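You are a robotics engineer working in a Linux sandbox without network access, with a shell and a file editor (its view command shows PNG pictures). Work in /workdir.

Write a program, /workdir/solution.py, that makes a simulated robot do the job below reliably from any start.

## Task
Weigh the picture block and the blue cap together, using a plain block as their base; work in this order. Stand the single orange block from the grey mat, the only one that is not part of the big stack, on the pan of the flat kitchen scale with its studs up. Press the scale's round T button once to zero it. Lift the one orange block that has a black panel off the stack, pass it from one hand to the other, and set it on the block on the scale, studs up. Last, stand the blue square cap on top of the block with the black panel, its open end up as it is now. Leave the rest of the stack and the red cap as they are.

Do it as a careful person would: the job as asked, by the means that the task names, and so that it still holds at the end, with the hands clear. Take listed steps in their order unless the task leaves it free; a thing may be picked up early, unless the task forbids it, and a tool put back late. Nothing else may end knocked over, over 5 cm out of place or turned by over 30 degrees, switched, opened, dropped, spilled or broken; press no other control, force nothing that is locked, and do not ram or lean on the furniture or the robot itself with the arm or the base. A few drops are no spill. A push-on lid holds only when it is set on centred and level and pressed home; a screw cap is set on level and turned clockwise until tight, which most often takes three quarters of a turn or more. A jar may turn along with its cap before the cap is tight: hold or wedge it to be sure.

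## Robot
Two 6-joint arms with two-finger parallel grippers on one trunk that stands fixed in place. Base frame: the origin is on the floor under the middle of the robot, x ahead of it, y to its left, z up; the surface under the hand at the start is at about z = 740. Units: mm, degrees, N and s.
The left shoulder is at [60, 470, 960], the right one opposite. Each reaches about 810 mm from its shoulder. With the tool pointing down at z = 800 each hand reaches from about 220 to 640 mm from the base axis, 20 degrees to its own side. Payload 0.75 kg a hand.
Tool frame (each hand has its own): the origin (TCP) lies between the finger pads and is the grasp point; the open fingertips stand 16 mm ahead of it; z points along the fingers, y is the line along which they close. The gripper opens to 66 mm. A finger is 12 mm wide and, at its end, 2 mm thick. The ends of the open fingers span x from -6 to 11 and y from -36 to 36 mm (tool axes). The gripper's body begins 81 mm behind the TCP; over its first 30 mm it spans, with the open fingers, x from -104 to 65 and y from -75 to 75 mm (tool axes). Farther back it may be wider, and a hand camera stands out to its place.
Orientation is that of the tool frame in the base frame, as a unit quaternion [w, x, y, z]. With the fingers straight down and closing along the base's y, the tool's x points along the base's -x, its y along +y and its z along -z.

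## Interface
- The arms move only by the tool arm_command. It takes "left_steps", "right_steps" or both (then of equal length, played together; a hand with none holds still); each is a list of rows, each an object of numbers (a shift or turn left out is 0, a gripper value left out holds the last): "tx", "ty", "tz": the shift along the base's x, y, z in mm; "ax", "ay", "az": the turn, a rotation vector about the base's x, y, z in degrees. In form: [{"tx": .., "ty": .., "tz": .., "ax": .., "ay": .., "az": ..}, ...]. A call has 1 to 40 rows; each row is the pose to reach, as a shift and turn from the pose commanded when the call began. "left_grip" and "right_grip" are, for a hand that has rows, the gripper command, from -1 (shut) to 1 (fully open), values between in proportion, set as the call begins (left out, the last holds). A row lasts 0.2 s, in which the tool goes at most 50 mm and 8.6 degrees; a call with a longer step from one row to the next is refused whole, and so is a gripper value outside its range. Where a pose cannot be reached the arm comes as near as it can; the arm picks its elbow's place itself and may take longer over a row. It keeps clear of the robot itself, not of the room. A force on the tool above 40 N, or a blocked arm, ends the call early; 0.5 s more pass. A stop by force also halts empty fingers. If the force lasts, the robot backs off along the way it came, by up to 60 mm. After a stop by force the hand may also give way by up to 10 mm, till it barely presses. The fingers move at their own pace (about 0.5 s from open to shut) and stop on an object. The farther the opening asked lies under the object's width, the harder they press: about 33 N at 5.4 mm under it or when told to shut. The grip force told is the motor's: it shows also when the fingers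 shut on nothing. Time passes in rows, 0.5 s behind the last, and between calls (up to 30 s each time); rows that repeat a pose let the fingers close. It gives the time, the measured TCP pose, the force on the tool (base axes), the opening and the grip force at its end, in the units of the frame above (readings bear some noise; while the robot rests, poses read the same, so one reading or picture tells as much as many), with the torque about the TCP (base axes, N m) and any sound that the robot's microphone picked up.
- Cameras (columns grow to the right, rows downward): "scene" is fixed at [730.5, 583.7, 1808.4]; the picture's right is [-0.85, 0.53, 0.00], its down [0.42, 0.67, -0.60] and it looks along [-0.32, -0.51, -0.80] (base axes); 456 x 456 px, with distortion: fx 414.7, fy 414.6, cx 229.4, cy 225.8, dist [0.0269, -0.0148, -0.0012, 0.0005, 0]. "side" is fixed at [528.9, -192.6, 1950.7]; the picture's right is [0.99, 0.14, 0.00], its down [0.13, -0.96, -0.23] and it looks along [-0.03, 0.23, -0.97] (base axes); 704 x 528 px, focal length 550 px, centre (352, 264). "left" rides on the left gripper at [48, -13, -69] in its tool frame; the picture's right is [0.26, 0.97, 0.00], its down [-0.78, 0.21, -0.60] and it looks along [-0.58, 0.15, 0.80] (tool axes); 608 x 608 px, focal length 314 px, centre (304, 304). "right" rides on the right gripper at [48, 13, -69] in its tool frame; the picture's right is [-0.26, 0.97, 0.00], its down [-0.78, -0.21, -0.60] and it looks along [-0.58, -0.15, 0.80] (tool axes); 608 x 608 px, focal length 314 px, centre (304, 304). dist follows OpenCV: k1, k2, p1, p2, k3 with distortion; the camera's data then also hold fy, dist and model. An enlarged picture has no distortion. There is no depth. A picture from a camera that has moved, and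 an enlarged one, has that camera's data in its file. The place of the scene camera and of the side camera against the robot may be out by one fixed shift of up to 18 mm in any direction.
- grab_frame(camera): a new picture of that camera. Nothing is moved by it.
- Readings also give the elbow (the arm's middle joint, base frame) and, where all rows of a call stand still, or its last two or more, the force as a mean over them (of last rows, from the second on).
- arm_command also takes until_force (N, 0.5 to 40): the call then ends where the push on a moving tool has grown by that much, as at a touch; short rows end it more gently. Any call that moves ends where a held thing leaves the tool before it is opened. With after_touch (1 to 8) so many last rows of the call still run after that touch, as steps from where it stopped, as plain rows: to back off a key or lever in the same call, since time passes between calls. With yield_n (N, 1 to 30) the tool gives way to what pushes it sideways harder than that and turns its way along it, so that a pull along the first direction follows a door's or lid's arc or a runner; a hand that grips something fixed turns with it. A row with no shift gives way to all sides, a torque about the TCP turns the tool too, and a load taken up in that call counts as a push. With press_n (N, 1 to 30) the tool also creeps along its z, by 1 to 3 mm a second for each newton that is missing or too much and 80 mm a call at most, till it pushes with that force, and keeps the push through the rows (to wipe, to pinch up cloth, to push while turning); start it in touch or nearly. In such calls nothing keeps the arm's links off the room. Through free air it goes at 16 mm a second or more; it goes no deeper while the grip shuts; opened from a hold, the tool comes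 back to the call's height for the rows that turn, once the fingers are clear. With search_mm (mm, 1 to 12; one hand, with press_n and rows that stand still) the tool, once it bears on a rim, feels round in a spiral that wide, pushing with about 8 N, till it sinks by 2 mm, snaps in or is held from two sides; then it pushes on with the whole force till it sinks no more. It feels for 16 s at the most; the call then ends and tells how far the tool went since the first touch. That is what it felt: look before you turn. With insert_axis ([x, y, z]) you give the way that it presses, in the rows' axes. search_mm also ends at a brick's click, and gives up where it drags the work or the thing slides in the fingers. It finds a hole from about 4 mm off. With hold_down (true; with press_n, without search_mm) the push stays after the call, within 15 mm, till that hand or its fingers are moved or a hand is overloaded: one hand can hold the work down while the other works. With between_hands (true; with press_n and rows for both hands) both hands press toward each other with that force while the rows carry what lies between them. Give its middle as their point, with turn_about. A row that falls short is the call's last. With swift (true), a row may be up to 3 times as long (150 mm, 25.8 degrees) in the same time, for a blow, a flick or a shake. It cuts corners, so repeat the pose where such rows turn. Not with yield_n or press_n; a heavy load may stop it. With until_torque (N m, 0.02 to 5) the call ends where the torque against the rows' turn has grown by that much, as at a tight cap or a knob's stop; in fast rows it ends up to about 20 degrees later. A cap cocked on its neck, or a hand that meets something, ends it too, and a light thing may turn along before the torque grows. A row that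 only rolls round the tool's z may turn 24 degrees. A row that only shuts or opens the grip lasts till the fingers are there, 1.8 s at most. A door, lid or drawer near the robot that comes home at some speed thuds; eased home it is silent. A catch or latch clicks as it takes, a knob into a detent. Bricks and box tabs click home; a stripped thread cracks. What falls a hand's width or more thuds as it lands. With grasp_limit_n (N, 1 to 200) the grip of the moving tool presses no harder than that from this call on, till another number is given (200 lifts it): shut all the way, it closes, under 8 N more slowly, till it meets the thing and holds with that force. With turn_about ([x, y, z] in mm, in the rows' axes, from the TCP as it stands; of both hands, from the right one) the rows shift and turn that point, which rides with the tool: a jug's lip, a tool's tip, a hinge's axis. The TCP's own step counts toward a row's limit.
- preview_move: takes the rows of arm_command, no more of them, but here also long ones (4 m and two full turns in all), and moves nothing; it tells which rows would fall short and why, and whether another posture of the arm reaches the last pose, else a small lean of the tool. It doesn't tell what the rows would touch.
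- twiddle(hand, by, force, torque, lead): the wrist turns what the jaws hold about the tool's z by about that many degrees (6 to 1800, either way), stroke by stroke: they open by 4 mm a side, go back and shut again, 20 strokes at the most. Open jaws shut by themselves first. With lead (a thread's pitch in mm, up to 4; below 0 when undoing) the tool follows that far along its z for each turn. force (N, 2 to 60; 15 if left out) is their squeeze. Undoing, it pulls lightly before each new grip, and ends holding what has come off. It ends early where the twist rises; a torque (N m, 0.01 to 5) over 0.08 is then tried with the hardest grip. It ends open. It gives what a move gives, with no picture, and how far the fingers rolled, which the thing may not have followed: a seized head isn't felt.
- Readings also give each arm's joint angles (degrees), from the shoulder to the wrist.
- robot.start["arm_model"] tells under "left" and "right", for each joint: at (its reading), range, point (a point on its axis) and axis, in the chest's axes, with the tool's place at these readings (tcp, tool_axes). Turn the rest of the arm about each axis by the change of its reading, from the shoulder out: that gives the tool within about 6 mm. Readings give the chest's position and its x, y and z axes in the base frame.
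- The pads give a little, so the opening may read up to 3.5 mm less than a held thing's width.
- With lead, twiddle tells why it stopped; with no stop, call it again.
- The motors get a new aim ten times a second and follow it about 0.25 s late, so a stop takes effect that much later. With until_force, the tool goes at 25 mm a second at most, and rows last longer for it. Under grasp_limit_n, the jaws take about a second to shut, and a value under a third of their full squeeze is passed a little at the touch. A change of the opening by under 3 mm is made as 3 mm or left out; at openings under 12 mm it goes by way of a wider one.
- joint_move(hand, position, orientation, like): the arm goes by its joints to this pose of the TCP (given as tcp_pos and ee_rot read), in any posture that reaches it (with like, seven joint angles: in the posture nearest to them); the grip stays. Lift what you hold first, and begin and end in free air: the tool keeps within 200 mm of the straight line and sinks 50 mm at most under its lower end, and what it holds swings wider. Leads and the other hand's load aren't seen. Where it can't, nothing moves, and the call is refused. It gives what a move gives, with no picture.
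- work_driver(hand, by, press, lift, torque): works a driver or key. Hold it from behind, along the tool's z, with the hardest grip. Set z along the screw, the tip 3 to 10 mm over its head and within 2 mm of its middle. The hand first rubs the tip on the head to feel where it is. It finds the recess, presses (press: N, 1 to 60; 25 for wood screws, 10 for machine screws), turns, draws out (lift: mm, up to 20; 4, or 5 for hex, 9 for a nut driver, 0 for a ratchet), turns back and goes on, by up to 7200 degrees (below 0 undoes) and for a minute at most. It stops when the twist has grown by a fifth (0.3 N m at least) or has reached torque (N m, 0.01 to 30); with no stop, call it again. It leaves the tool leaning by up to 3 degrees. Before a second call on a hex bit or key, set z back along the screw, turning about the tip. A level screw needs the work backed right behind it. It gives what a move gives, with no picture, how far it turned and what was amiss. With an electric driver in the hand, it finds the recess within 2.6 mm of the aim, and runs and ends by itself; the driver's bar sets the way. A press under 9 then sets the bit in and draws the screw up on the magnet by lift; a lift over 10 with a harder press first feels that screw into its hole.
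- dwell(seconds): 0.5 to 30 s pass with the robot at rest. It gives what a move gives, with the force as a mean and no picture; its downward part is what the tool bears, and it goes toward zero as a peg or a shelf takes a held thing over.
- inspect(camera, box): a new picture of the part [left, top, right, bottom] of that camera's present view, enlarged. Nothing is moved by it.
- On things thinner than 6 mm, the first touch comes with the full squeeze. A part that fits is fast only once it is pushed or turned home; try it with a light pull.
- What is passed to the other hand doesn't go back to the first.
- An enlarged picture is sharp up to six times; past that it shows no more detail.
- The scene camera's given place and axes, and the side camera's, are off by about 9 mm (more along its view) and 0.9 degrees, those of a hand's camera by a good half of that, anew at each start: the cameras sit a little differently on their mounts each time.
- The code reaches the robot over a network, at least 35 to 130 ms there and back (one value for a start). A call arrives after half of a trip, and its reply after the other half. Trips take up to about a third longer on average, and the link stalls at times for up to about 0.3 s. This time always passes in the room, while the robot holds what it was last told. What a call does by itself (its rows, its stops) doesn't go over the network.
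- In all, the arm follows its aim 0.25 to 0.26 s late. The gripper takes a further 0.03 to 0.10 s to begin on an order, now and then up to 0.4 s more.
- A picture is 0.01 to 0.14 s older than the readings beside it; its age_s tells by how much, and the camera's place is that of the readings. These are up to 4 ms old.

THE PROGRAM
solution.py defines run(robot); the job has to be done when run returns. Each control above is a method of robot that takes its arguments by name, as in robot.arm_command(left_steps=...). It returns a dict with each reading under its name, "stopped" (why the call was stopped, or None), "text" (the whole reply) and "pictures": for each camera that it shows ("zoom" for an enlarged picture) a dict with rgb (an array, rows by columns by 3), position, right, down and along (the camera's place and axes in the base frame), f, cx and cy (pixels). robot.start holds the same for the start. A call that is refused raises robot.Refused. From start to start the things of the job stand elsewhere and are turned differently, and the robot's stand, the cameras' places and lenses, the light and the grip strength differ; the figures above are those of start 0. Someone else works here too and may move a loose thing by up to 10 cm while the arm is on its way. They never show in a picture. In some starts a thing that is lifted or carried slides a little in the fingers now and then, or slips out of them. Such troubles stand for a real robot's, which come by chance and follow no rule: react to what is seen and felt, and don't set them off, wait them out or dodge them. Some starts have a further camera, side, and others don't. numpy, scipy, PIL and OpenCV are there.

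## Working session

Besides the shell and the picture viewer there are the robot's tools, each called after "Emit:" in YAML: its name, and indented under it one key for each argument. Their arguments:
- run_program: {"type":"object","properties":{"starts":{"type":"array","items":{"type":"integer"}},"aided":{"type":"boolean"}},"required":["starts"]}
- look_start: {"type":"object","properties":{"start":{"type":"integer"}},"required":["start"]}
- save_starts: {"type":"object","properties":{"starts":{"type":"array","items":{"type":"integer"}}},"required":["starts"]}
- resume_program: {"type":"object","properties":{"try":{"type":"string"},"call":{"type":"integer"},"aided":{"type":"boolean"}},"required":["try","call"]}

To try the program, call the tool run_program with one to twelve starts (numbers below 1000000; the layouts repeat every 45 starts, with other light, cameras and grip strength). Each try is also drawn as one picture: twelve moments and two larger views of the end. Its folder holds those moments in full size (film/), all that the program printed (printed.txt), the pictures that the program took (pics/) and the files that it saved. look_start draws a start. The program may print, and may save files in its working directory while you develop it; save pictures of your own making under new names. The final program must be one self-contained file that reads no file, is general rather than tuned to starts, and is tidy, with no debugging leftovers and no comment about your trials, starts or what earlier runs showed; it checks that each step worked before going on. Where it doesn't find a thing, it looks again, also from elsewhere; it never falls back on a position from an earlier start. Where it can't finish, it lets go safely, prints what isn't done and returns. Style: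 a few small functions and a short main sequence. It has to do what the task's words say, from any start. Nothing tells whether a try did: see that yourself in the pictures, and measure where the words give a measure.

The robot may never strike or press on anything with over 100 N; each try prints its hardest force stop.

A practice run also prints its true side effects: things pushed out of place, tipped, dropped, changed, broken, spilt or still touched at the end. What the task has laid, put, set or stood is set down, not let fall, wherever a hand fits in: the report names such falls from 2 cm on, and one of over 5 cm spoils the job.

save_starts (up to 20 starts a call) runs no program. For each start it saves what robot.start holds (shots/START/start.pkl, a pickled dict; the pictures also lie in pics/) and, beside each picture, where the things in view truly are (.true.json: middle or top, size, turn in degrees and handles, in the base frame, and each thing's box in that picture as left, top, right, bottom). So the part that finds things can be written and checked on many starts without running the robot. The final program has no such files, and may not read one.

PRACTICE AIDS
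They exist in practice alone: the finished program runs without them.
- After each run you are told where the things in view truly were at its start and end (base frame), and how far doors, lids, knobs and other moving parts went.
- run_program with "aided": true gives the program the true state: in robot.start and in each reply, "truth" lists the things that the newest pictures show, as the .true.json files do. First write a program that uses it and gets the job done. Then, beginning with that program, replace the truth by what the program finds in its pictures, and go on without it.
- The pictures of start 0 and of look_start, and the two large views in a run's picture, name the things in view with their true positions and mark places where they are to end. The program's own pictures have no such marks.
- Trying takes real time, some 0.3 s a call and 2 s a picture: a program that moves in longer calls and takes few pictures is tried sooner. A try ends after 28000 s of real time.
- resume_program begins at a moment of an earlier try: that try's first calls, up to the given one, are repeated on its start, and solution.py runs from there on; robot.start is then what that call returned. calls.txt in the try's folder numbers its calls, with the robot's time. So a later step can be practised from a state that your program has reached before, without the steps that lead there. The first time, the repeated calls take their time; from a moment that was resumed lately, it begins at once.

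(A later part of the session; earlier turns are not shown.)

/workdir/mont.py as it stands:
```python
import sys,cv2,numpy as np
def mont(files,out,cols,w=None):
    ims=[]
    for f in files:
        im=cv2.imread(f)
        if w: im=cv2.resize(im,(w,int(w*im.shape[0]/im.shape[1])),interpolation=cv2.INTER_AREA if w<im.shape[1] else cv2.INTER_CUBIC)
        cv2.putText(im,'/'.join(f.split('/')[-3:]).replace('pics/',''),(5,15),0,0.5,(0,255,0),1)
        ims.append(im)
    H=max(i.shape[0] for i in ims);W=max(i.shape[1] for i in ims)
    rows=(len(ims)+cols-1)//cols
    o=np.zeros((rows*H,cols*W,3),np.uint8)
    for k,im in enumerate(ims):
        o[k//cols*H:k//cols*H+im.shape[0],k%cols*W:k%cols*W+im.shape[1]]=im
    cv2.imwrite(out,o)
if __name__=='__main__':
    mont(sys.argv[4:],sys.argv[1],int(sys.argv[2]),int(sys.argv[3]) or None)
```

View /workdir/v/a.png

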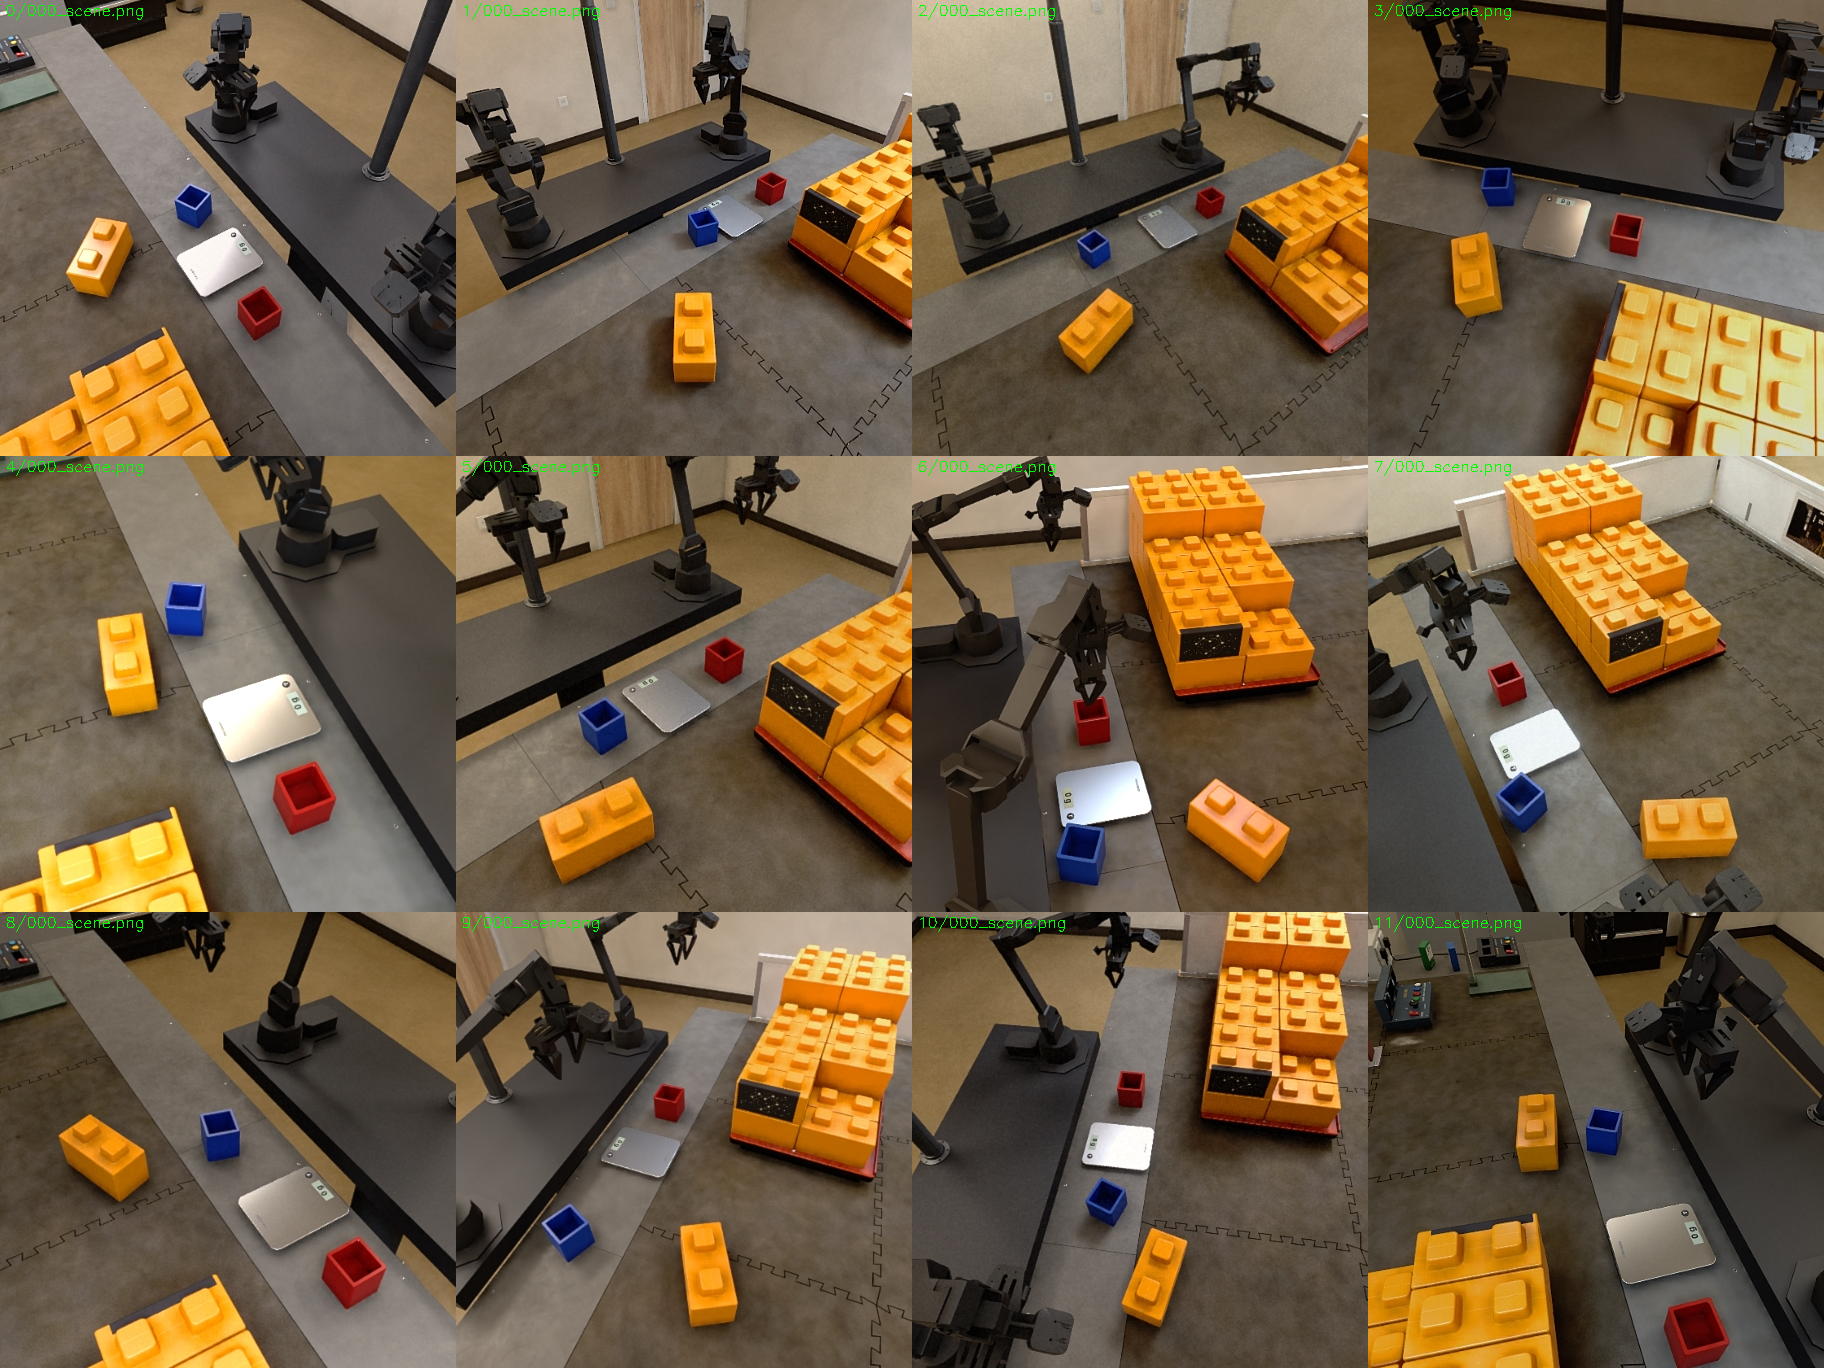

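View /workdir/v/b.png

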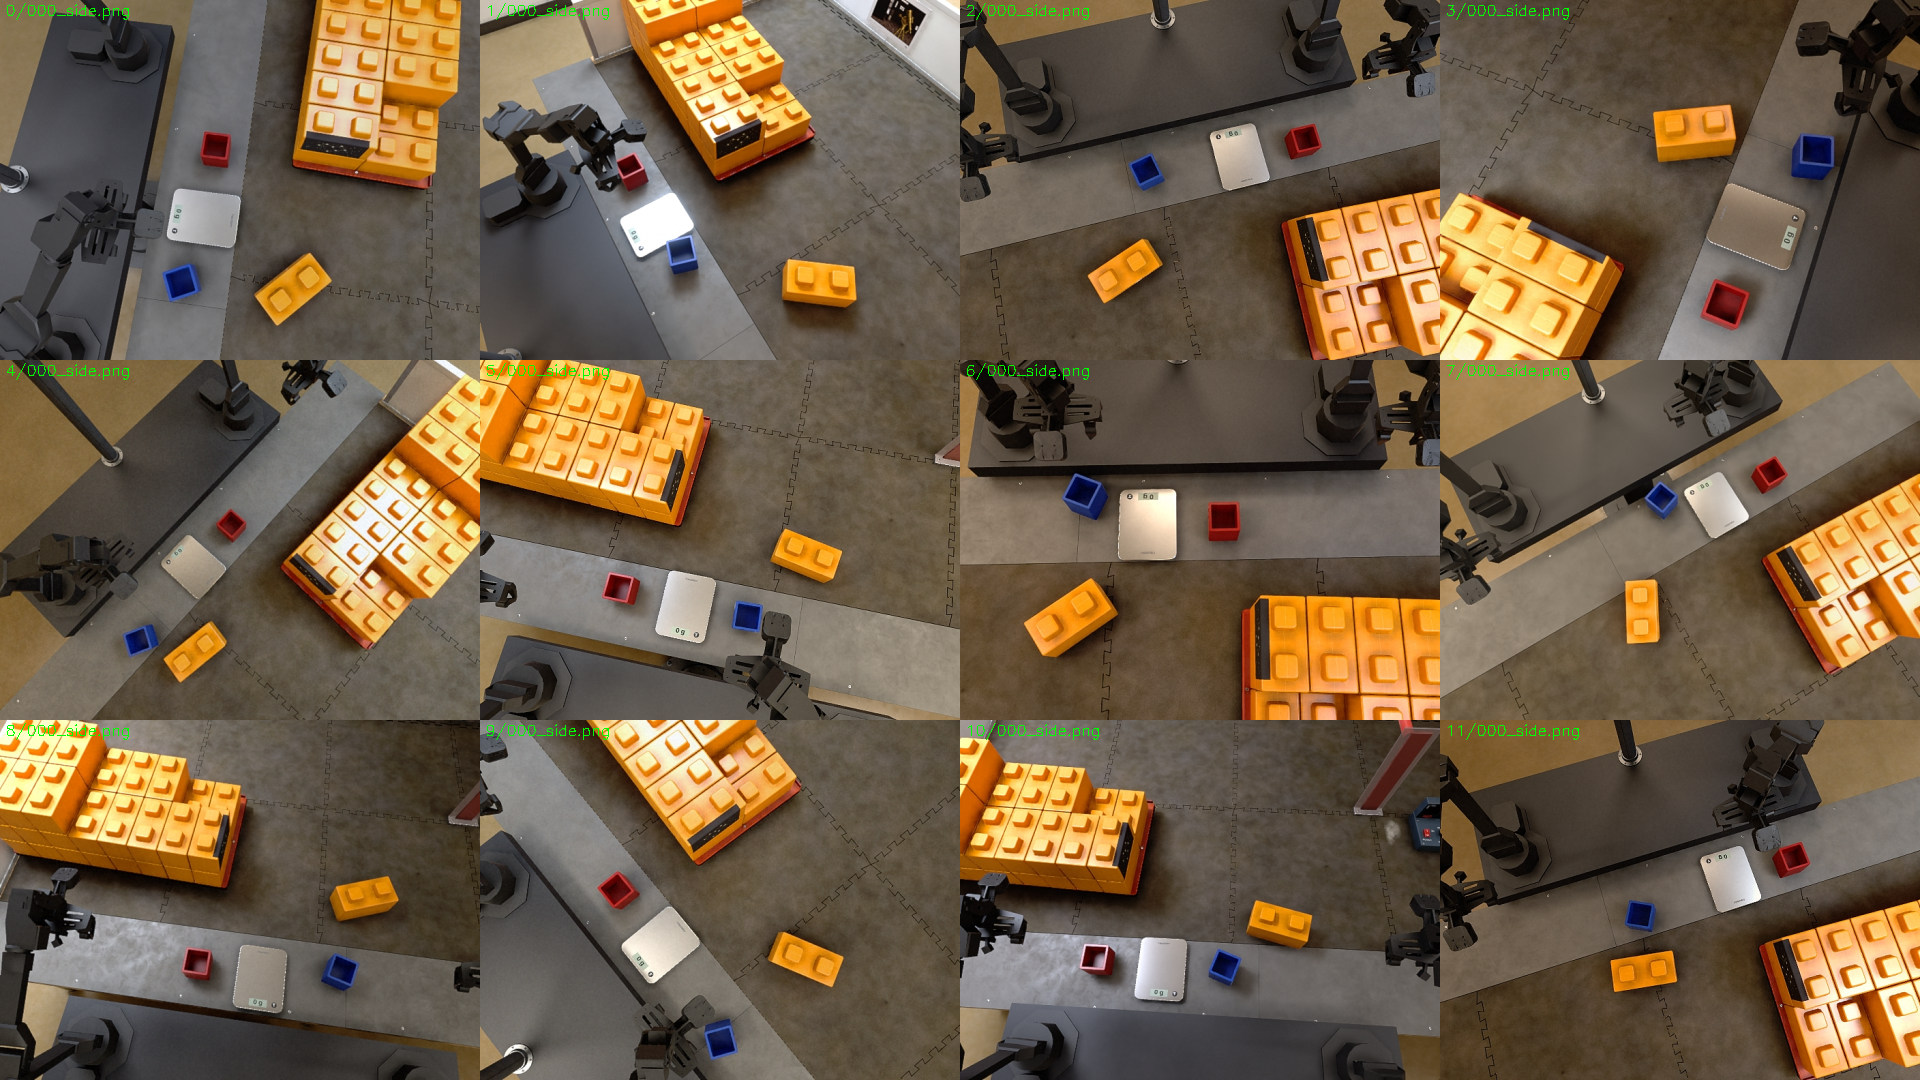

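```bash
cd /workdir; cat > solution.py <<'E'
import numpy as np, time, pickle
def proj(p,P):
    d=np.array(P)-p['position']; z=d@p['along']
    return p['cx']+p['f']*(d@p['right'])/z, p['cy']+p['f']*(d@p['down'])/z
def run(robot):
    s=robot.start
    print(s.keys()); print(s['truth'])
    T={t['name']:t.get('centre',t.get('top')) for t in s['truth']}
    pics=s.get('pictures',s)
    for cam in ('scene','side'):
        for n,r in (('block',45),('star block',60),('scale pan',50),('cap marker',30)):
            u,v=proj(pics[cam],T[n])
            t=time.time()
            try:
                o=robot.inspect(camera=cam,box=[int(u-r),int(v-r),int(u+r),int(v+r)])
            except robot.Refused as e:
                print('refused',e); continue
            print(cam,n,u,v,time.time()-t,o['text'],{k:{a:(b.shape if a=='rgb' else b) for a,b in p.items()} for k,p in o['pictures'].items()})
    t=time.time()
    o=robot.arm_command(right_steps=[dict(tx=10*i) for i in range(1,5)])
    print(time.time()-t,o.keys(),o['text'],o['pictures'].keys())
    o=robot.preview_move(right_steps=[dict(tx=100*i) for i in range(1,6)])
    print(o)
    o=robot.grab_frame(camera='right'); print(o.keys(),o['text'])
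    o=robot.dwell(seconds=0.5); print(o.keys(),o['text'])
E
```

```text
(no output)
```

Emit:
run_program:
  starts: [5]
  aided: true

```text
start 5: the program ran to its end; ended at 3 s after 12 calls; force stops 0; side effects: none; picture: runs/003_start5/film.png
truly, at the start (base frame, mm): block middle [622.0, -276.0, 803.0], turned -11.0 degrees; scale pan top [398.0, 89.0, 758.0], turned -90.0 degrees; scale tare button middle [294.0, 34.0, 759.0], slid to -0.0 (shut 0.0, open 2.0); star block middle [744.0, 233.0, 962.0], turned -93.0 degrees; cap marker middle [383.0, -117.0, 787.0], turned 92.0 degrees; cap marker middle [390.0, 309.0, 787.0], turned -90.0 degrees
truly, at the end (base frame, mm): block middle [622.0, -276.0, 803.0], turned -11.0 degrees; scale pan top [398.0, 89.0, 758.0], turned -90.0 degrees; scale tare button middle [294.0, 34.0, 759.0], slid to -0.0 (shut 0.0, open 2.0); star block middle [744.0, 233.0, 962.0], turned -93.0 degrees; cap marker middle [383.0, -117.0, 787.0], turned 92.0 degrees; cap marker middle [390.0, 309.0, 787.0], turned -90.0 degrees
truly, parts that move: scale tare button slides from 0 (shut) to 2 (open) mm: -0 at the start, -0 to -0 on the way, -0 at the end
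ght hand would fall short: row 1, 2, 3, 4, 5 (row 1: joint 5 at its end (1 is at the shoulder); short by 90.0 mm and 0.0 degrees; no clear posture reaches the last pose from here)', 'right hand would fall short': 'row 1, 2, 3, 4, 5 (row 1: joint 5 at its end (1 is at the shoulder); short by 90.0 mm and 0.0 degrees; no clear posture reaches the last pose from here)', 'truth': [{'name': 'block', 'centre': [622.0, -276.0, 803.0], 'size': [101.0, 203.0, 127.0], 'yaw': -11.0, 'tilt': 0, 'foot_top_z': [740.0, 867.0]}, {'name': 'scale pan', 'top': [398.0, 89.0, 758.0], 'size': [146.0, 140.0], 'yaw': -90.0}, {'name': 'scale tare button', 'centre': [294.0, 34.0, 759.0], 'handles': [[294.0, 34.0, 761.0]], 'moves': 'slides', 'axis': [0.0, 0.0, -1.0], 'now': -0.0, 'shut_open': [0.0, 2.0]}, {'name': 'star block', 'centre': [744.0, 233.0, 962.0], 'size': [101.0, 203.0, 127.0], 'yaw': -93.0, 'tilt': 0, 'foot_top_z': [899.0, 1026.0]}, {'name': 'cap marker', 'centre': [383.0, -117.0, 787.0], 'size': [86.0, 86.0, 94.0], 'yaw': 92.0, 'tilt': 0, 'foot_top_z': [740.0, 834.0]}, {'name': 'cap marker', 'centre': [390.0, 309.0, 787.0], 'size': [86.0, 86.0, 94.0], 'yaw': -90.0, 'tilt': 0, 'foot_top_z': [740.0, 834.0]}], 'pictures': {}}
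dict_keys(['stopped', 'text', 'taken', 'truth', 'pictures']) taken
dict_keys(['stopped', 'text', 'time', 'left_tcp_pos', 'left_ee_rot', 'left_wrist_force', 'left_mean force', 'left_moment', 'left_gripper_width', 'left_grasp_force', 'left_joint angles', 'left_elbow', 'right_tcp_pos', 'right_ee_rot', 'right_wrist_force', 'right_mean force', 'right_moment', 'right_gripper_width', 'right_grasp_force', 'right_joint angles', 'right_elbow', 'chest position', 'chest axes', 'truth', 'pictures']) time: 2.8
left_tcp_pos: [300.2, 470.1, 1157.9]
left_ee_rot: [-0.005, 0.002, 1.0, -0.001]
left_wrist_force: [0.3, 0.0, 0.4]
left_mean force: [0.34, -0.76, 0.74]
left_moment: [-0.04, 0.04, 0.0]
left_gripper_width: 66.0
left_grasp_force: 0.1
left_joint angles: [-0.1, -19.2, 0.0, 90.8, 0.1, 108.9, -0.2]
left_elbow: [16.9, 469.8, 1263.1]
right_tcp_pos: [265.4, -136.7, 1203.1]
right_ee_rot: [0.001, 0.0, 1.0, -0.002]
right_wrist_force: [-11.0, -14.9, -16.3]
right_mean force: [-10.92, -15.65, -17.48]
right_moment: [0.3, -0.11, 0.03]
right_gripper_width: 66.0
right_grasp_force: 0.0
right_joint angles: [58.4, 17.9, 0.0, 36.4, -0.2, 126.0, 58.3]
right_elbow: [138.0, -343.1, 1227.1]
chest position: [0.0, 0.0, 960.2]
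chest axes: [[1.0, 0.0, 0.0], [0.0, 1.0, 0.0], [0.0, 0.0, 1.0]]
```

```bash
cd /workdir; ls -R runs/003_start5; cat runs/003_start5/calls.txt; cut -c1-900 runs/003_start5/printed.txt | head -70
```

```text
runs/003_start5:
calls.txt
film
film.png
pics
printed.txt
solution.py

runs/003_start5/film:
00_0s.png
01_0s.png
02_0s.png
03_0s.png
04_0s.png
05_0s.png
06_3s.png
07_3s.png
08_3s.png
09_3s.png
10_3s.png
11_3s.png

runs/003_start5/pics:
000_left.json
000_left.png
000_right.json
000_right.png
000_scene.json
000_scene.png
000_side.json
000_side.png
001_zoom.json
001_zoom.png
002_zoom.json
002_zoom.png
003_zoom.json
003_zoom.png
004_zoom.json
004_zoom.png
005_zoom.json
005_zoom.png
006_zoom.json
006_zoom.png
007_zoom.json
007_zoom.png
008_zoom.json
008_zoom.png
011_right.json
011_right.png
1 0.1 s inspect
2 0.1 s inspect
3 0.4 s inspect
4 0.4 s inspect
5 0.5 s inspect
6 0.5 s inspect
7 0.6 s inspect
8 0.7 s inspect
9 1.6 s arm_command
10 1.7 s preview_move
11 1.7 s grab_frame
12 2.8 s dwell
dict_keys(['stopped', 'text', 'time', 'left_tcp_pos', 'left_ee_rot', 'left_wrist_force', 'left_moment', 'left_gripper_width', 'left_grasp_force', 'left_joint angles', 'left_elbow', 'right_tcp_pos', 'right_ee_rot', 'right_wrist_force', 'right_moment', 'right_gripper_width', 'right_grasp_force', 'right_joint angles', 'right_elbow', 'chest position', 'chest axes', 'truth', 'pictures', 'arm_model'])
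[{'name': 'block', 'centre': [622.0, -276.0, 803.0], 'size': [101.0, 203.0, 127.0], 'yaw': -11.0, 'tilt': 0, 'foot_top_z': [740.0, 867.0]}, {'name': 'scale pan', 'top': [398.0, 89.0, 758.0], 'size': [146.0, 140.0], 'yaw': -90.0}, {'name': 'scale tare button', 'centre': [294.0, 34.0, 759.0], 'handles': [[294.0, 34.0, 761.0]], 'moves': 'slides', 'axis': [0.0, 0.0, -1.0], 'now': -0.0, 'shut_open': [0.0, 2.0]}, {'name': 'star block', 'centre': [744.0, 233.0, 962.0], 'size': [101.0, 203.0, 127.0], 'yaw': -93.0, 'tilt': 0, 'foot_top_z': [899.0, 1026.0]}, {'name': 'cap marker', 'centre': [383.0, -117.0, 787.0], 'size': [86.0, 86.0, 94.0], 'yaw': 92.0, 'tilt': 0, 'foot_top_z': [740.0, 834.0]}, {'name': 'cap marker', 'centre': [390.0, 309.0, 787.0], 'size': [86.0, 86.0, 94.0], 'yaw': -90.0, 'tilt': 0, 'foot_top_z': [740.0, 834.0]}]
scene block 145.24518834788842 363.3545374691214 1.2895479202270508 5.08 times; it has an f, cx and cy of its own {'zoom': {'position': array([1072.8, -432.6, 1595.8]), 'right': array([0.648 , 0.7617, 0.    ]), 'down': array([ 0.5155, -0.4386, -0.7361]), 'along': array([-0.5607,  0.477 , -0.6768]), 'f': 2137.7, 'cx': 655.6, 'cy': -467.4, 'age_s': 0.088, 'rgb': (456, 456, 3)}}
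scene star block 362.2465912996619 228.11032071372185 0.8739593029022217 3.81 times; it has an f, cx and cy of its own {'zoom': {'position': array([1072.8, -432.6, 1595.8]), 'right': array([0.648 , 0.7617, 0.    ]), 'down': array([ 0.5155, -0.4386, -0.7361]), 'along': array([-0.5607,  0.477 , -0.6768]), 'f': 1601.4, 'cx': -274.5, 'cy': 219.4, 'age_s': 0.071, 'rgb': (456, 456, 3)}}
scene scale pan 215.31978592290352 239.91676064192984 0.9840359687805176 4.56 times; it has an f, cx and cy of its own {'zoom': {'position': array([1072.8, -432.6, 1595.8]), 'right': array([0.648 , 0.7617, 0.    ]), 'down': array([ 0.5155, -0.4386, -0.7361]), 'along': array([-0.5607,  0.477 , -0.6768]), 'f': 1918.8, 'cx': 293.7, 'cy': 167.7, 'age_s': 0.13, 'rgb': (456, 456, 3)}}
scene cap marker 269.51189384922725 198.96810894519797 0.6568906307220459 7.61 times; it has an f, cx and cy of its own {'zoom': {'position': array([1072.8, -432.6, 1595.8]), 'right': array([0.648 , 0.7617, 0.    ]), 'down': array([ 0.5155, -0.4386, -0.7361]), 'along': array([-0.5607,  0.477 , -0.6768]), 'f': 3200.7, 'cx': -73.0, 'cy': 439.2, 'age_s': 0.104, 'rgb': (456, 456, 3)}}
side block 471.5797161878961 285.26859205411125 0.8385932445526123 5.87 times; it has an f, cx and cy of its own {'zoom': {'position': array([ 322.3,  -54.1, 1952.4]), 'right': array([ 0.2035, -0.9791,  0.    ]), 'down': array([-0.9475, -0.1969, -0.2521]), 'along': array([ 0.2468,  0.0513, -0.9677]), 'f': 2962.3, 'cx': -346.1, 'cy': 140.8, 'age_s': 0.075, 'rgb': (528, 704, 3)}}
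side star block 260.4687612368006 167.25332200744873 0.9254019260406494 4.40 times; it has an f, cx and cy of its own {'zoom': {'position': array([ 322.3,  -54.1, 1952.4]), 'right': array([ 0.2035, -0.9791,  0.    ]), 'down': array([-0.9475, -0.1969, -0.2521]), 'along': array([ 0.2468,  0.0513, -0.9677]), 'f': 2221.7, 'cx': 756.8, 'cy': 690.8, 'age_s': 0.069, 'rgb': (528, 704, 3)}}
side scale pan 298.7246564017588 349.9579625552654 0.857551097869873 5.28 times; it has an f, cx and cy of its own {'zoom': {'position': array([ 322.3,  -54.1, 1952.4]), 'right': array([ 0.2035, -0.9791,  0.    ]), 'down': array([-0.9475, -0.1969, -0.2521]), 'along': array([ 0.2468,  0.0513, -0.9677]), 'f': 2666.1, 'cx': 637.1, 'cy': -184.8, 'age_s': 0.072, 'rgb': (528, 704, 3)}}
side cap marker 203.65276351554255 332.6562229672835 0.8056290149688721 8.80 times; it has an f, cx and cy of its own {'zoom': {'position': array([ 322.3,  -54.1, 1952.4]), 'right': array([ 0.2035, -0.9791,  0.    ]), 'down': array([-0.9475, -0.1969, -0.2521]), 'along': array([ 0.2468,  0.0513, -0.9677]), 'f': 4443.5, 'cx': 1663.2, 'cy': -334.4, 'age_s': 0.122, 'rgb': (528, 704, 3)}}
1.1202342510223389 dict_keys(['stopped', 'text', 'time', 'left_tcp_pos', 'left_ee_rot', 'left_wrist_force', 'left_moment', 'left_gripper_width', 'left_grasp_force', 'left_joint angles', 'left_elbow', 'right_tcp_pos', 'right_ee_rot', 'right_wrist_force', 'right_moment', 'right_gripper_width', 'right_grasp_force', 'right_joint angles', 'right_elbow', 'right hand out of reach, approached as far as the arm can', "right joints allow a turn about the tool's z of", 'chest position', 'chest axes', 'truth', 'pictures']) time: 1.6
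left_tcp_pos: [300.2, 470.1, 1157.9]
left_ee_rot: [-0.005, 0.002, 1.0, -0.001]
left_wrist_force: [1.0, -0.8, 0.8]
left_moment: [-0.03, 0.07, -0.02]
left_gripper_width: 66.0
left_grasp_force: 0.1
left_joint angles: [-0.1, -19.2, 0.0, 90.8, 0.1, 108.9, -0.2]
left_elbow: [16.9, 469.8, 1263.1]
right_tcp_pos: [265.3, -136.7, 1203.0]
right_ee_rot: [0.0, 0.0, 1.0, -0.002]
right_wrist_force: [-11.1, -16.2, -18.6]
right_moment: [0.34, -0.1, 0.03]
right_gripper_width: 66.0
right_grasp_force: 0.1
right_joint angles: [58.4, 17.8, 0.0, 36.4, -0.1, 126.0, 58.3]
right_elbow: [138.0, -343.1, 1227.1]
right hand out of reach, approached as far as the arm can: row 2 (row 2: joint 5 at its end (1 is at the shoulder); short by 10.0 mm and 0.0 degrees)
right joints allow a turn about the tool's z of: [110.0, -230.0]
chest position: [0.0, 0.0, 960.2]
chest axes: [[1.0, 0.0, 0.0], [0.0, 1.0, 0.0], [0.0, 0.0, 1.0]] dict_keys([])
{'stopped': None, 'text': 'right hand would fall short: row 1, 2, 3, 4, 5 (row 1: joint 5 at its end (1 is at the shoulder); short by 90.0 mm and 0.0 degrees; no clear posture reaches the last pose from here)', 'right hand would fall short': 'row 1, 2, 3, 4, 5 (row 1: joint 5 at its end (1 is at the shoulder); short by 90.0 mm and 0.0 degrees; no clear posture reaches the last pose from here)', 'truth': [{'name': 'block', 'centre': [622.0, -276.0, 803.0], 'size': [101.0, 203.0, 127.0], 'yaw': -11.0, 'tilt': 0, 'foot_top_z': [740.0, 867.0]}, {'name': 'scale pan', 'top': [398.0, 89.0, 758.0], 'size': [146.0, 140.0], 'yaw': -90.0}, {'name': 'scale tare button', 'centre': [294.0, 34.0, 759.0], 'handles': [[294.0, 34.0, 761.0]], 'moves': 'slides', 'axis': [0.0, 0.0, -1.0], 'now': -0.0, 'shut_open': [0.0, 2.0]}, {'name': 'star block', 'centre': [744.0, 233.0, 962.0], 'size': [101.0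, 203.0, 127
dict_keys(['stopped', 'text', 'taken', 'truth', 'pictures']) taken
dict_keys(['stopped', 'text', 'time', 'left_tcp_pos', 'left_ee_rot', 'left_wrist_force', 'left_mean force', 'left_moment', 'left_gripper_width', 'left_grasp_force', 'left_joint angles', 'left_elbow', 'right_tcp_pos', 'right_ee_rot', 'right_wrist_force', 'right_mean force', 'right_moment', 'right_gripper_width', 'right_grasp_force', 'right_joint angles', 'right_elbow', 'chest position', 'chest axes', 'truth', 'pictures']) time: 2.8
left_tcp_pos: [300.2, 470.1, 1157.9]
left_ee_rot: [-0.005, 0.002, 1.0, -0.001]
left_wrist_force: [0.3, 0.0, 0.4]
left_mean force: [0.34, -0.76, 0.74]
left_moment: [-0.04, 0.04, 0.0]
left_gripper_width: 66.0
left_grasp_force: 0.1
left_joint angles: [-0.1, -19.2, 0.0, 90.8, 0.1, 108.9, -0.2]
left_elbow: [16.9, 469.8, 1263.1]
right_tcp_pos: [265.4, -136.7, 1203.1]
right_ee_rot: [0.001, 0.0, 1.0, -0.002]
right_wrist_force: [-11.0, -14.9, -16.3]
right_mean force: [-10.92, -15.65, -17.48]
right_moment: [0.3, -0.11, 0.03]
right_gripper_width: 66.0
right_grasp_force: 0.0
right_joint angles: [58.4, 17.9, 0.0, 36.4, -0.2, 126.0, 58.3]
right_elbow: [138.0, -343.1, 1227.1]
chest position: [0.0, 0.0, 960.2]
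chest axes: [[1.0, 0.0, 0.0], [0.0, 1.0, 0.0], [0.0, 0.0, 1.0]]
```

```bash
cd /workdir; python3 mont.py v/a.png 4 480 runs/003_start5/pics/00[1-8]_zoom.png
```

```text
(no output)
```

View /workdir/v/a.png

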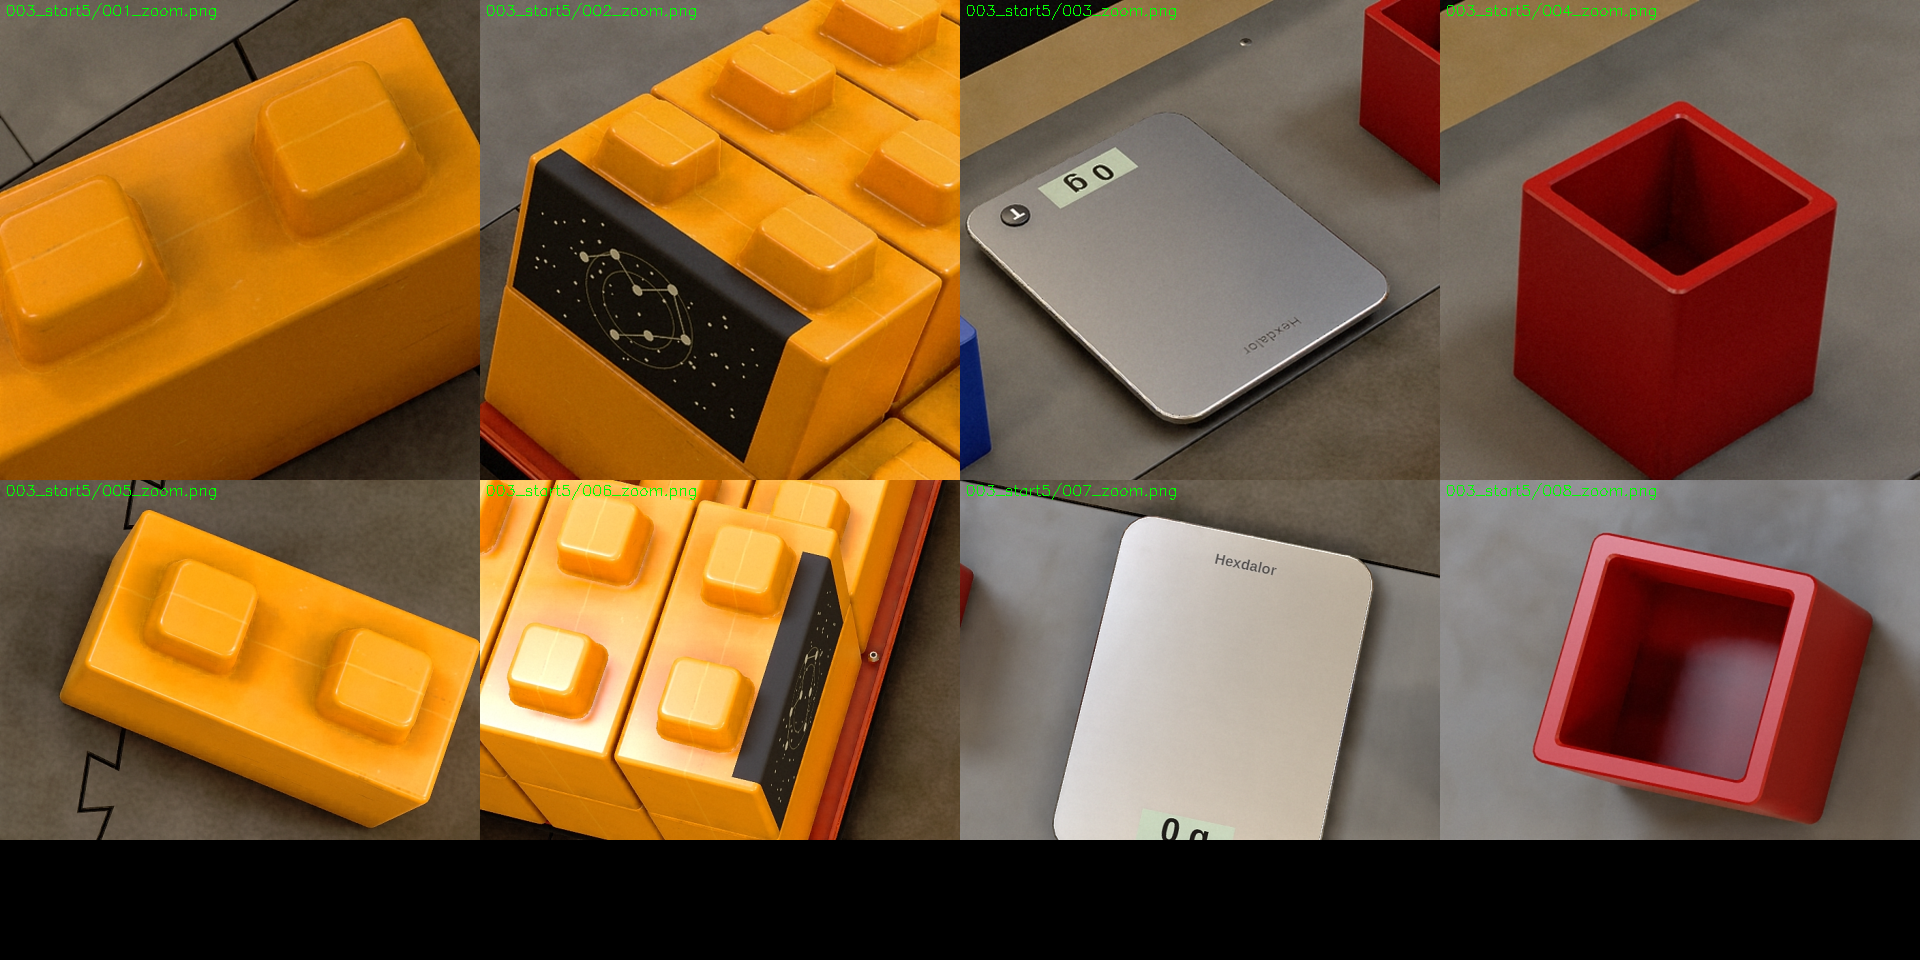

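View /workdir/runs/003_start5/film.png

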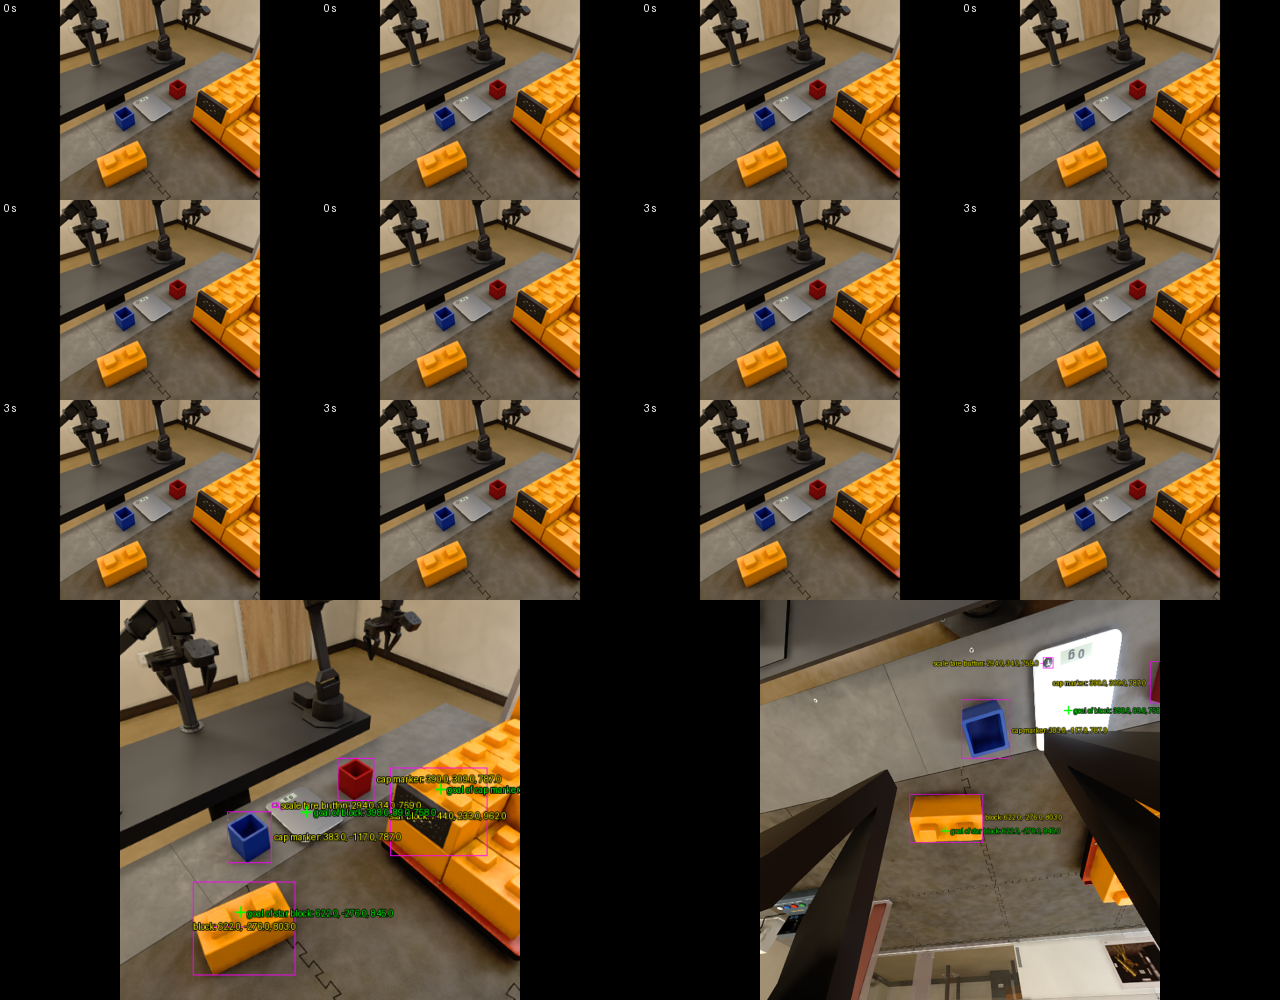

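```bash
cd /workdir; cat > u.py <<'E'
import pickle,json,glob,numpy as np,cv2
def load(i): return pickle.load(open(f'/workdir/shots/{i}/start.pkl','rb'))
def truth(i):
    out=[]
    for f in glob.glob(f'/workdir/shots/{i}/pics/*.true.json'):
        for t in json.load(open(f))['things']:
            t=dict(t); t.pop('box',None)
            if t not in out: out.append(t)
    T={}
    pan=[t for t in out if t['name']=='scale pan'][0]; T['pan']=pan
    for t in out:
        if t['name']=='block' and t['centre'][2]<850: T['block']=t
        if t['name']=='star block': T['star']=t
        if t['name']=='cap marker':
            red=abs(t['centre'][1]-pan['top'][1]-220)<3
            T['red' if red else 'blue']=t
    return T
def loadpic(f):
    p=json.load(open(f.replace('.png','.json')))
    p={k:(np.array(v) if isinstance(v,list) else v) for k,v in p.items()}
    p['rgb']=cv2.imread(f)[:,:,::-1].copy()
    return p
def ray(p,u,v):
    x,y=(u-p['cx'])/p['f'],(v-p['cy'])/p.get('fy',p['f'])
    if 'dist' in p: x,y=cv2.undistortPoints(np.array([[[x,y]]],float),np.eye(3),np.array(p['dist']))[0,0]
    d=p['along']+x*p['right']+y*p['down']; return d/np.linalg.norm(d)
def tri(obs):
    A=np.zeros((3,3));b=np.zeros(3)
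    for p,u,v in obs:
        d=ray(p,u,v);M=np.eye(3)-np.outer(d,d);A+=M;b+=M@p['position']
    return np.linalg.solve(A,b)
def onz(p,u,v,z):
    d=ray(p,u,v);return p['position']+d*(z-p['position'][2])/d[2]
E
python3 -c "
from u import *
for i in range(30):
    T=truth(i); print(i,{k:(t.get('centre',t.get('top'))[:2],t['yaw']) for k,t in T.items() if k!='red'})
"
python3 mont.py v/a.png 2 912 shots/2/pics/000_scene.png shots/2/pics/000_side.png shots/6/pics/000_scene.png shots/6/pics/000_side.png
```

```text
0 {'pan': ([398.0, -30.0], -90.0), 'block': ([675.0, -210.0], 135.0), 'star': ([744.0, 233.0], -93.0), 'blue': ([350.0, -236.0], 116.0)}
1 {'pan': ([348.0, 201.0], -90.0), 'block': ([665.0, -259.0], -128.0), 'star': ([694.0, 283.0], -93.0), 'blue': ([350.0, 42.0], -107.0)}
2 {'pan': ([348.0, 149.0], -90.0), 'block': ([617.0, -308.0], 20.0), 'star': ([694.0, 283.0], -93.0), 'blue': ([318.0, -177.0], 103.0)}
3 {'pan': ([348.0, -55.0], -90.0), 'block': ([567.0, -220.0], -62.0), 'star': ([694.0, 233.0], -93.0), 'blue': ([256.0, -275.0], -75.0)}
4 {'pan': ([348.0, -105.0], -90.0), 'block': ([561.0, -322.0], -10.0), 'star': ([694.0, 183.0], -93.0), 'blue': ([382.0, -435.0], 63.0)}
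5 {'pan': ([398.0, 89.0], -90.0), 'block': ([622.0, -276.0], -11.0), 'star': ([744.0, 233.0], -93.0), 'blue': ([383.0, -117.0], 92.0)}
6 {'pan': ([348.0, -94.0], -90.0), 'block': ([606.0, -285.0], 35.0), 'star': ([694.0, 233.0], -93.0), 'blue': ([256.0, -272.0], 67.0)}
7 {'pan': ([398.0, 194.0], -90.0), 'block': ([585.0, -233.0], 63.0), 'star': ([744.0, 283.0], -93.0), 'blue': ([274.0, 20.0], -160.0)}
8 {'pan': ([351.0, 0.0], -90.0), 'block': ([667.0, -342.0], -160.0), 'star': ([744.0, 233.0], -93.0), 'blue': ([381.0, -264.0], -16.0)}
9 {'pan': ([348.0, -2.0], -90.0), 'block': ([663.0, -336.0], 27.0), 'star': ([694.0, 183.0], -93.0), 'blue': ([295.0, -357.0], -24.0)}
10 {'pan': ([348.0, 147.0], -90.0), 'block': ([502.0, -263.0], 166.0), 'star': ([694.0, 333.0], -93.0), 'blue': ([337.0, -74.0], 160.0)}
11 {'pan': ([348.0, 214.0], -90.0), 'block': ([554.0, -173.0], -9.0), 'star': ([694.0, 283.0], -93.0), 'blue': ([372.0, -134.0], 63.0)}
12 {'pan': ([316.0, 50.0], -90.0), 'block': ([666.0, -207.0], 88.0), 'star': ([744.0, 283.0], -93.0), 'blue': ([306.0, -272.0], 85.0)}
13 {'pan': ([398.0, 178.0], -90.0), 'block': ([624.0, -221.0], 109.0), 'star': ([744.0, 233.0], -93.0), 'blue': ([388.0, -22.0], -20.0)}
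14 {'pan': ([348.0, -65.0], -90.0), 'block': ([536.0, -259.0], -85.0), 'star': ([694.0, 233.0], -93.0), 'blue': ([242.0, -333.0], -18.0)}
15 {'pan': ([398.0, -37.0], -90.0), 'block': ([578.0, -267.0], -21.0), 'star': ([744.0, 283.0], -93.0), 'blue': ([286.0, -380.0], 162.0)}
16 {'pan': ([348.0, 185.0], -90.0), 'block': ([670.0, -261.0], -14.0), 'star': ([694.0, 233.0], -93.0), 'blue': ([247.0, -31.0], -95.0)}
17 {'pan': ([348.0, -16.0], -90.0), 'block': ([550.0, -373.0], -80.0), 'star': ([694.0, 183.0], -93.0), 'blue': ([253.0, -306.0], 91.0)}
18 {'pan': ([398.0, 9.0], -90.0), 'block': ([677.0, -156.0], -53.0), 'star': ([744.0, 283.0], -93.0), 'blue': ([296.0, -211.0], -147.0)}
19 {'pan': ([357.0, 150.0], -90.0), 'block': ([628.0, -187.0], -22.0), 'star': ([744.0, 383.0], -93.0), 'blue': ([314.0, -216.0], 175.0)}
20 {'pan': ([398.0, 95.0], -90.0), 'block': ([643.0, -383.0], 50.0), 'star': ([744.0, 233.0], -93.0), 'blue': ([326.0, -148.0], -4.0)}
21 {'pan': ([348.0, 97.0], -90.0), 'block': ([680.0, -289.0], 105.0), 'star': ([694.0, 183.0], -93.0), 'blue': ([292.0, -230.0], -63.0)}
22 {'pan': ([348.0, 102.0], -90.0), 'block': ([590.0, -271.0], -139.0), 'star': ([694.0, 233.0], -93.0), 'blue': ([324.0, -207.0], -9.0)}
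23 {'pan': ([348.0, -113.0], -90.0), 'block': ([579.0, -383.0], 88.0), 'star': ([694.0, 183.0], -93.0), 'blue': ([300.0, -333.0], 152.0)}
24 {'pan': ([398.0, 88.0], -90.0), 'block': ([641.0, -268.0], 84.0), 'star': ([744.0, 233.0], -93.0), 'blue': ([282.0, -115.0], -92.0)}
25 {'pan': ([398.0, 267.0], -90.0), 'block': ([619.0, -177.0], -137.0), 'star': ([744.0, 383.0], -93.0), 'blue': ([257.0, 87.0], -178.0)}
26 {'pan': ([398.0, -43.0], -90.0), 'block': ([590.0, -377.0], -51.0), 'star': ([744.0, 233.0], -93.0), 'blue': ([266.0, -353.0], -47.0)}
27 {'pan': ([398.0, 50.0], -90.0), 'block': ([736.0, -246.0], 177.0), 'star': ([744.0, 233.0], -93.0), 'blue': ([259.0, -182.0], 92.0)}
28 {'pan': ([355.0, 150.0], -90.0), 'block': ([652.0, -217.0], -23.0), 'star': ([744.0, 383.0], -93.0), 'blue': ([260.0, -171.0], 162.0)}
29 {'pan': ([398.0, 108.0], -90.0), 'block': ([560.0, -320.0], -8.0), 'star': ([744.0, 283.0], -93.0), 'blue': ([419.0, -91.0], 90.0)}
```

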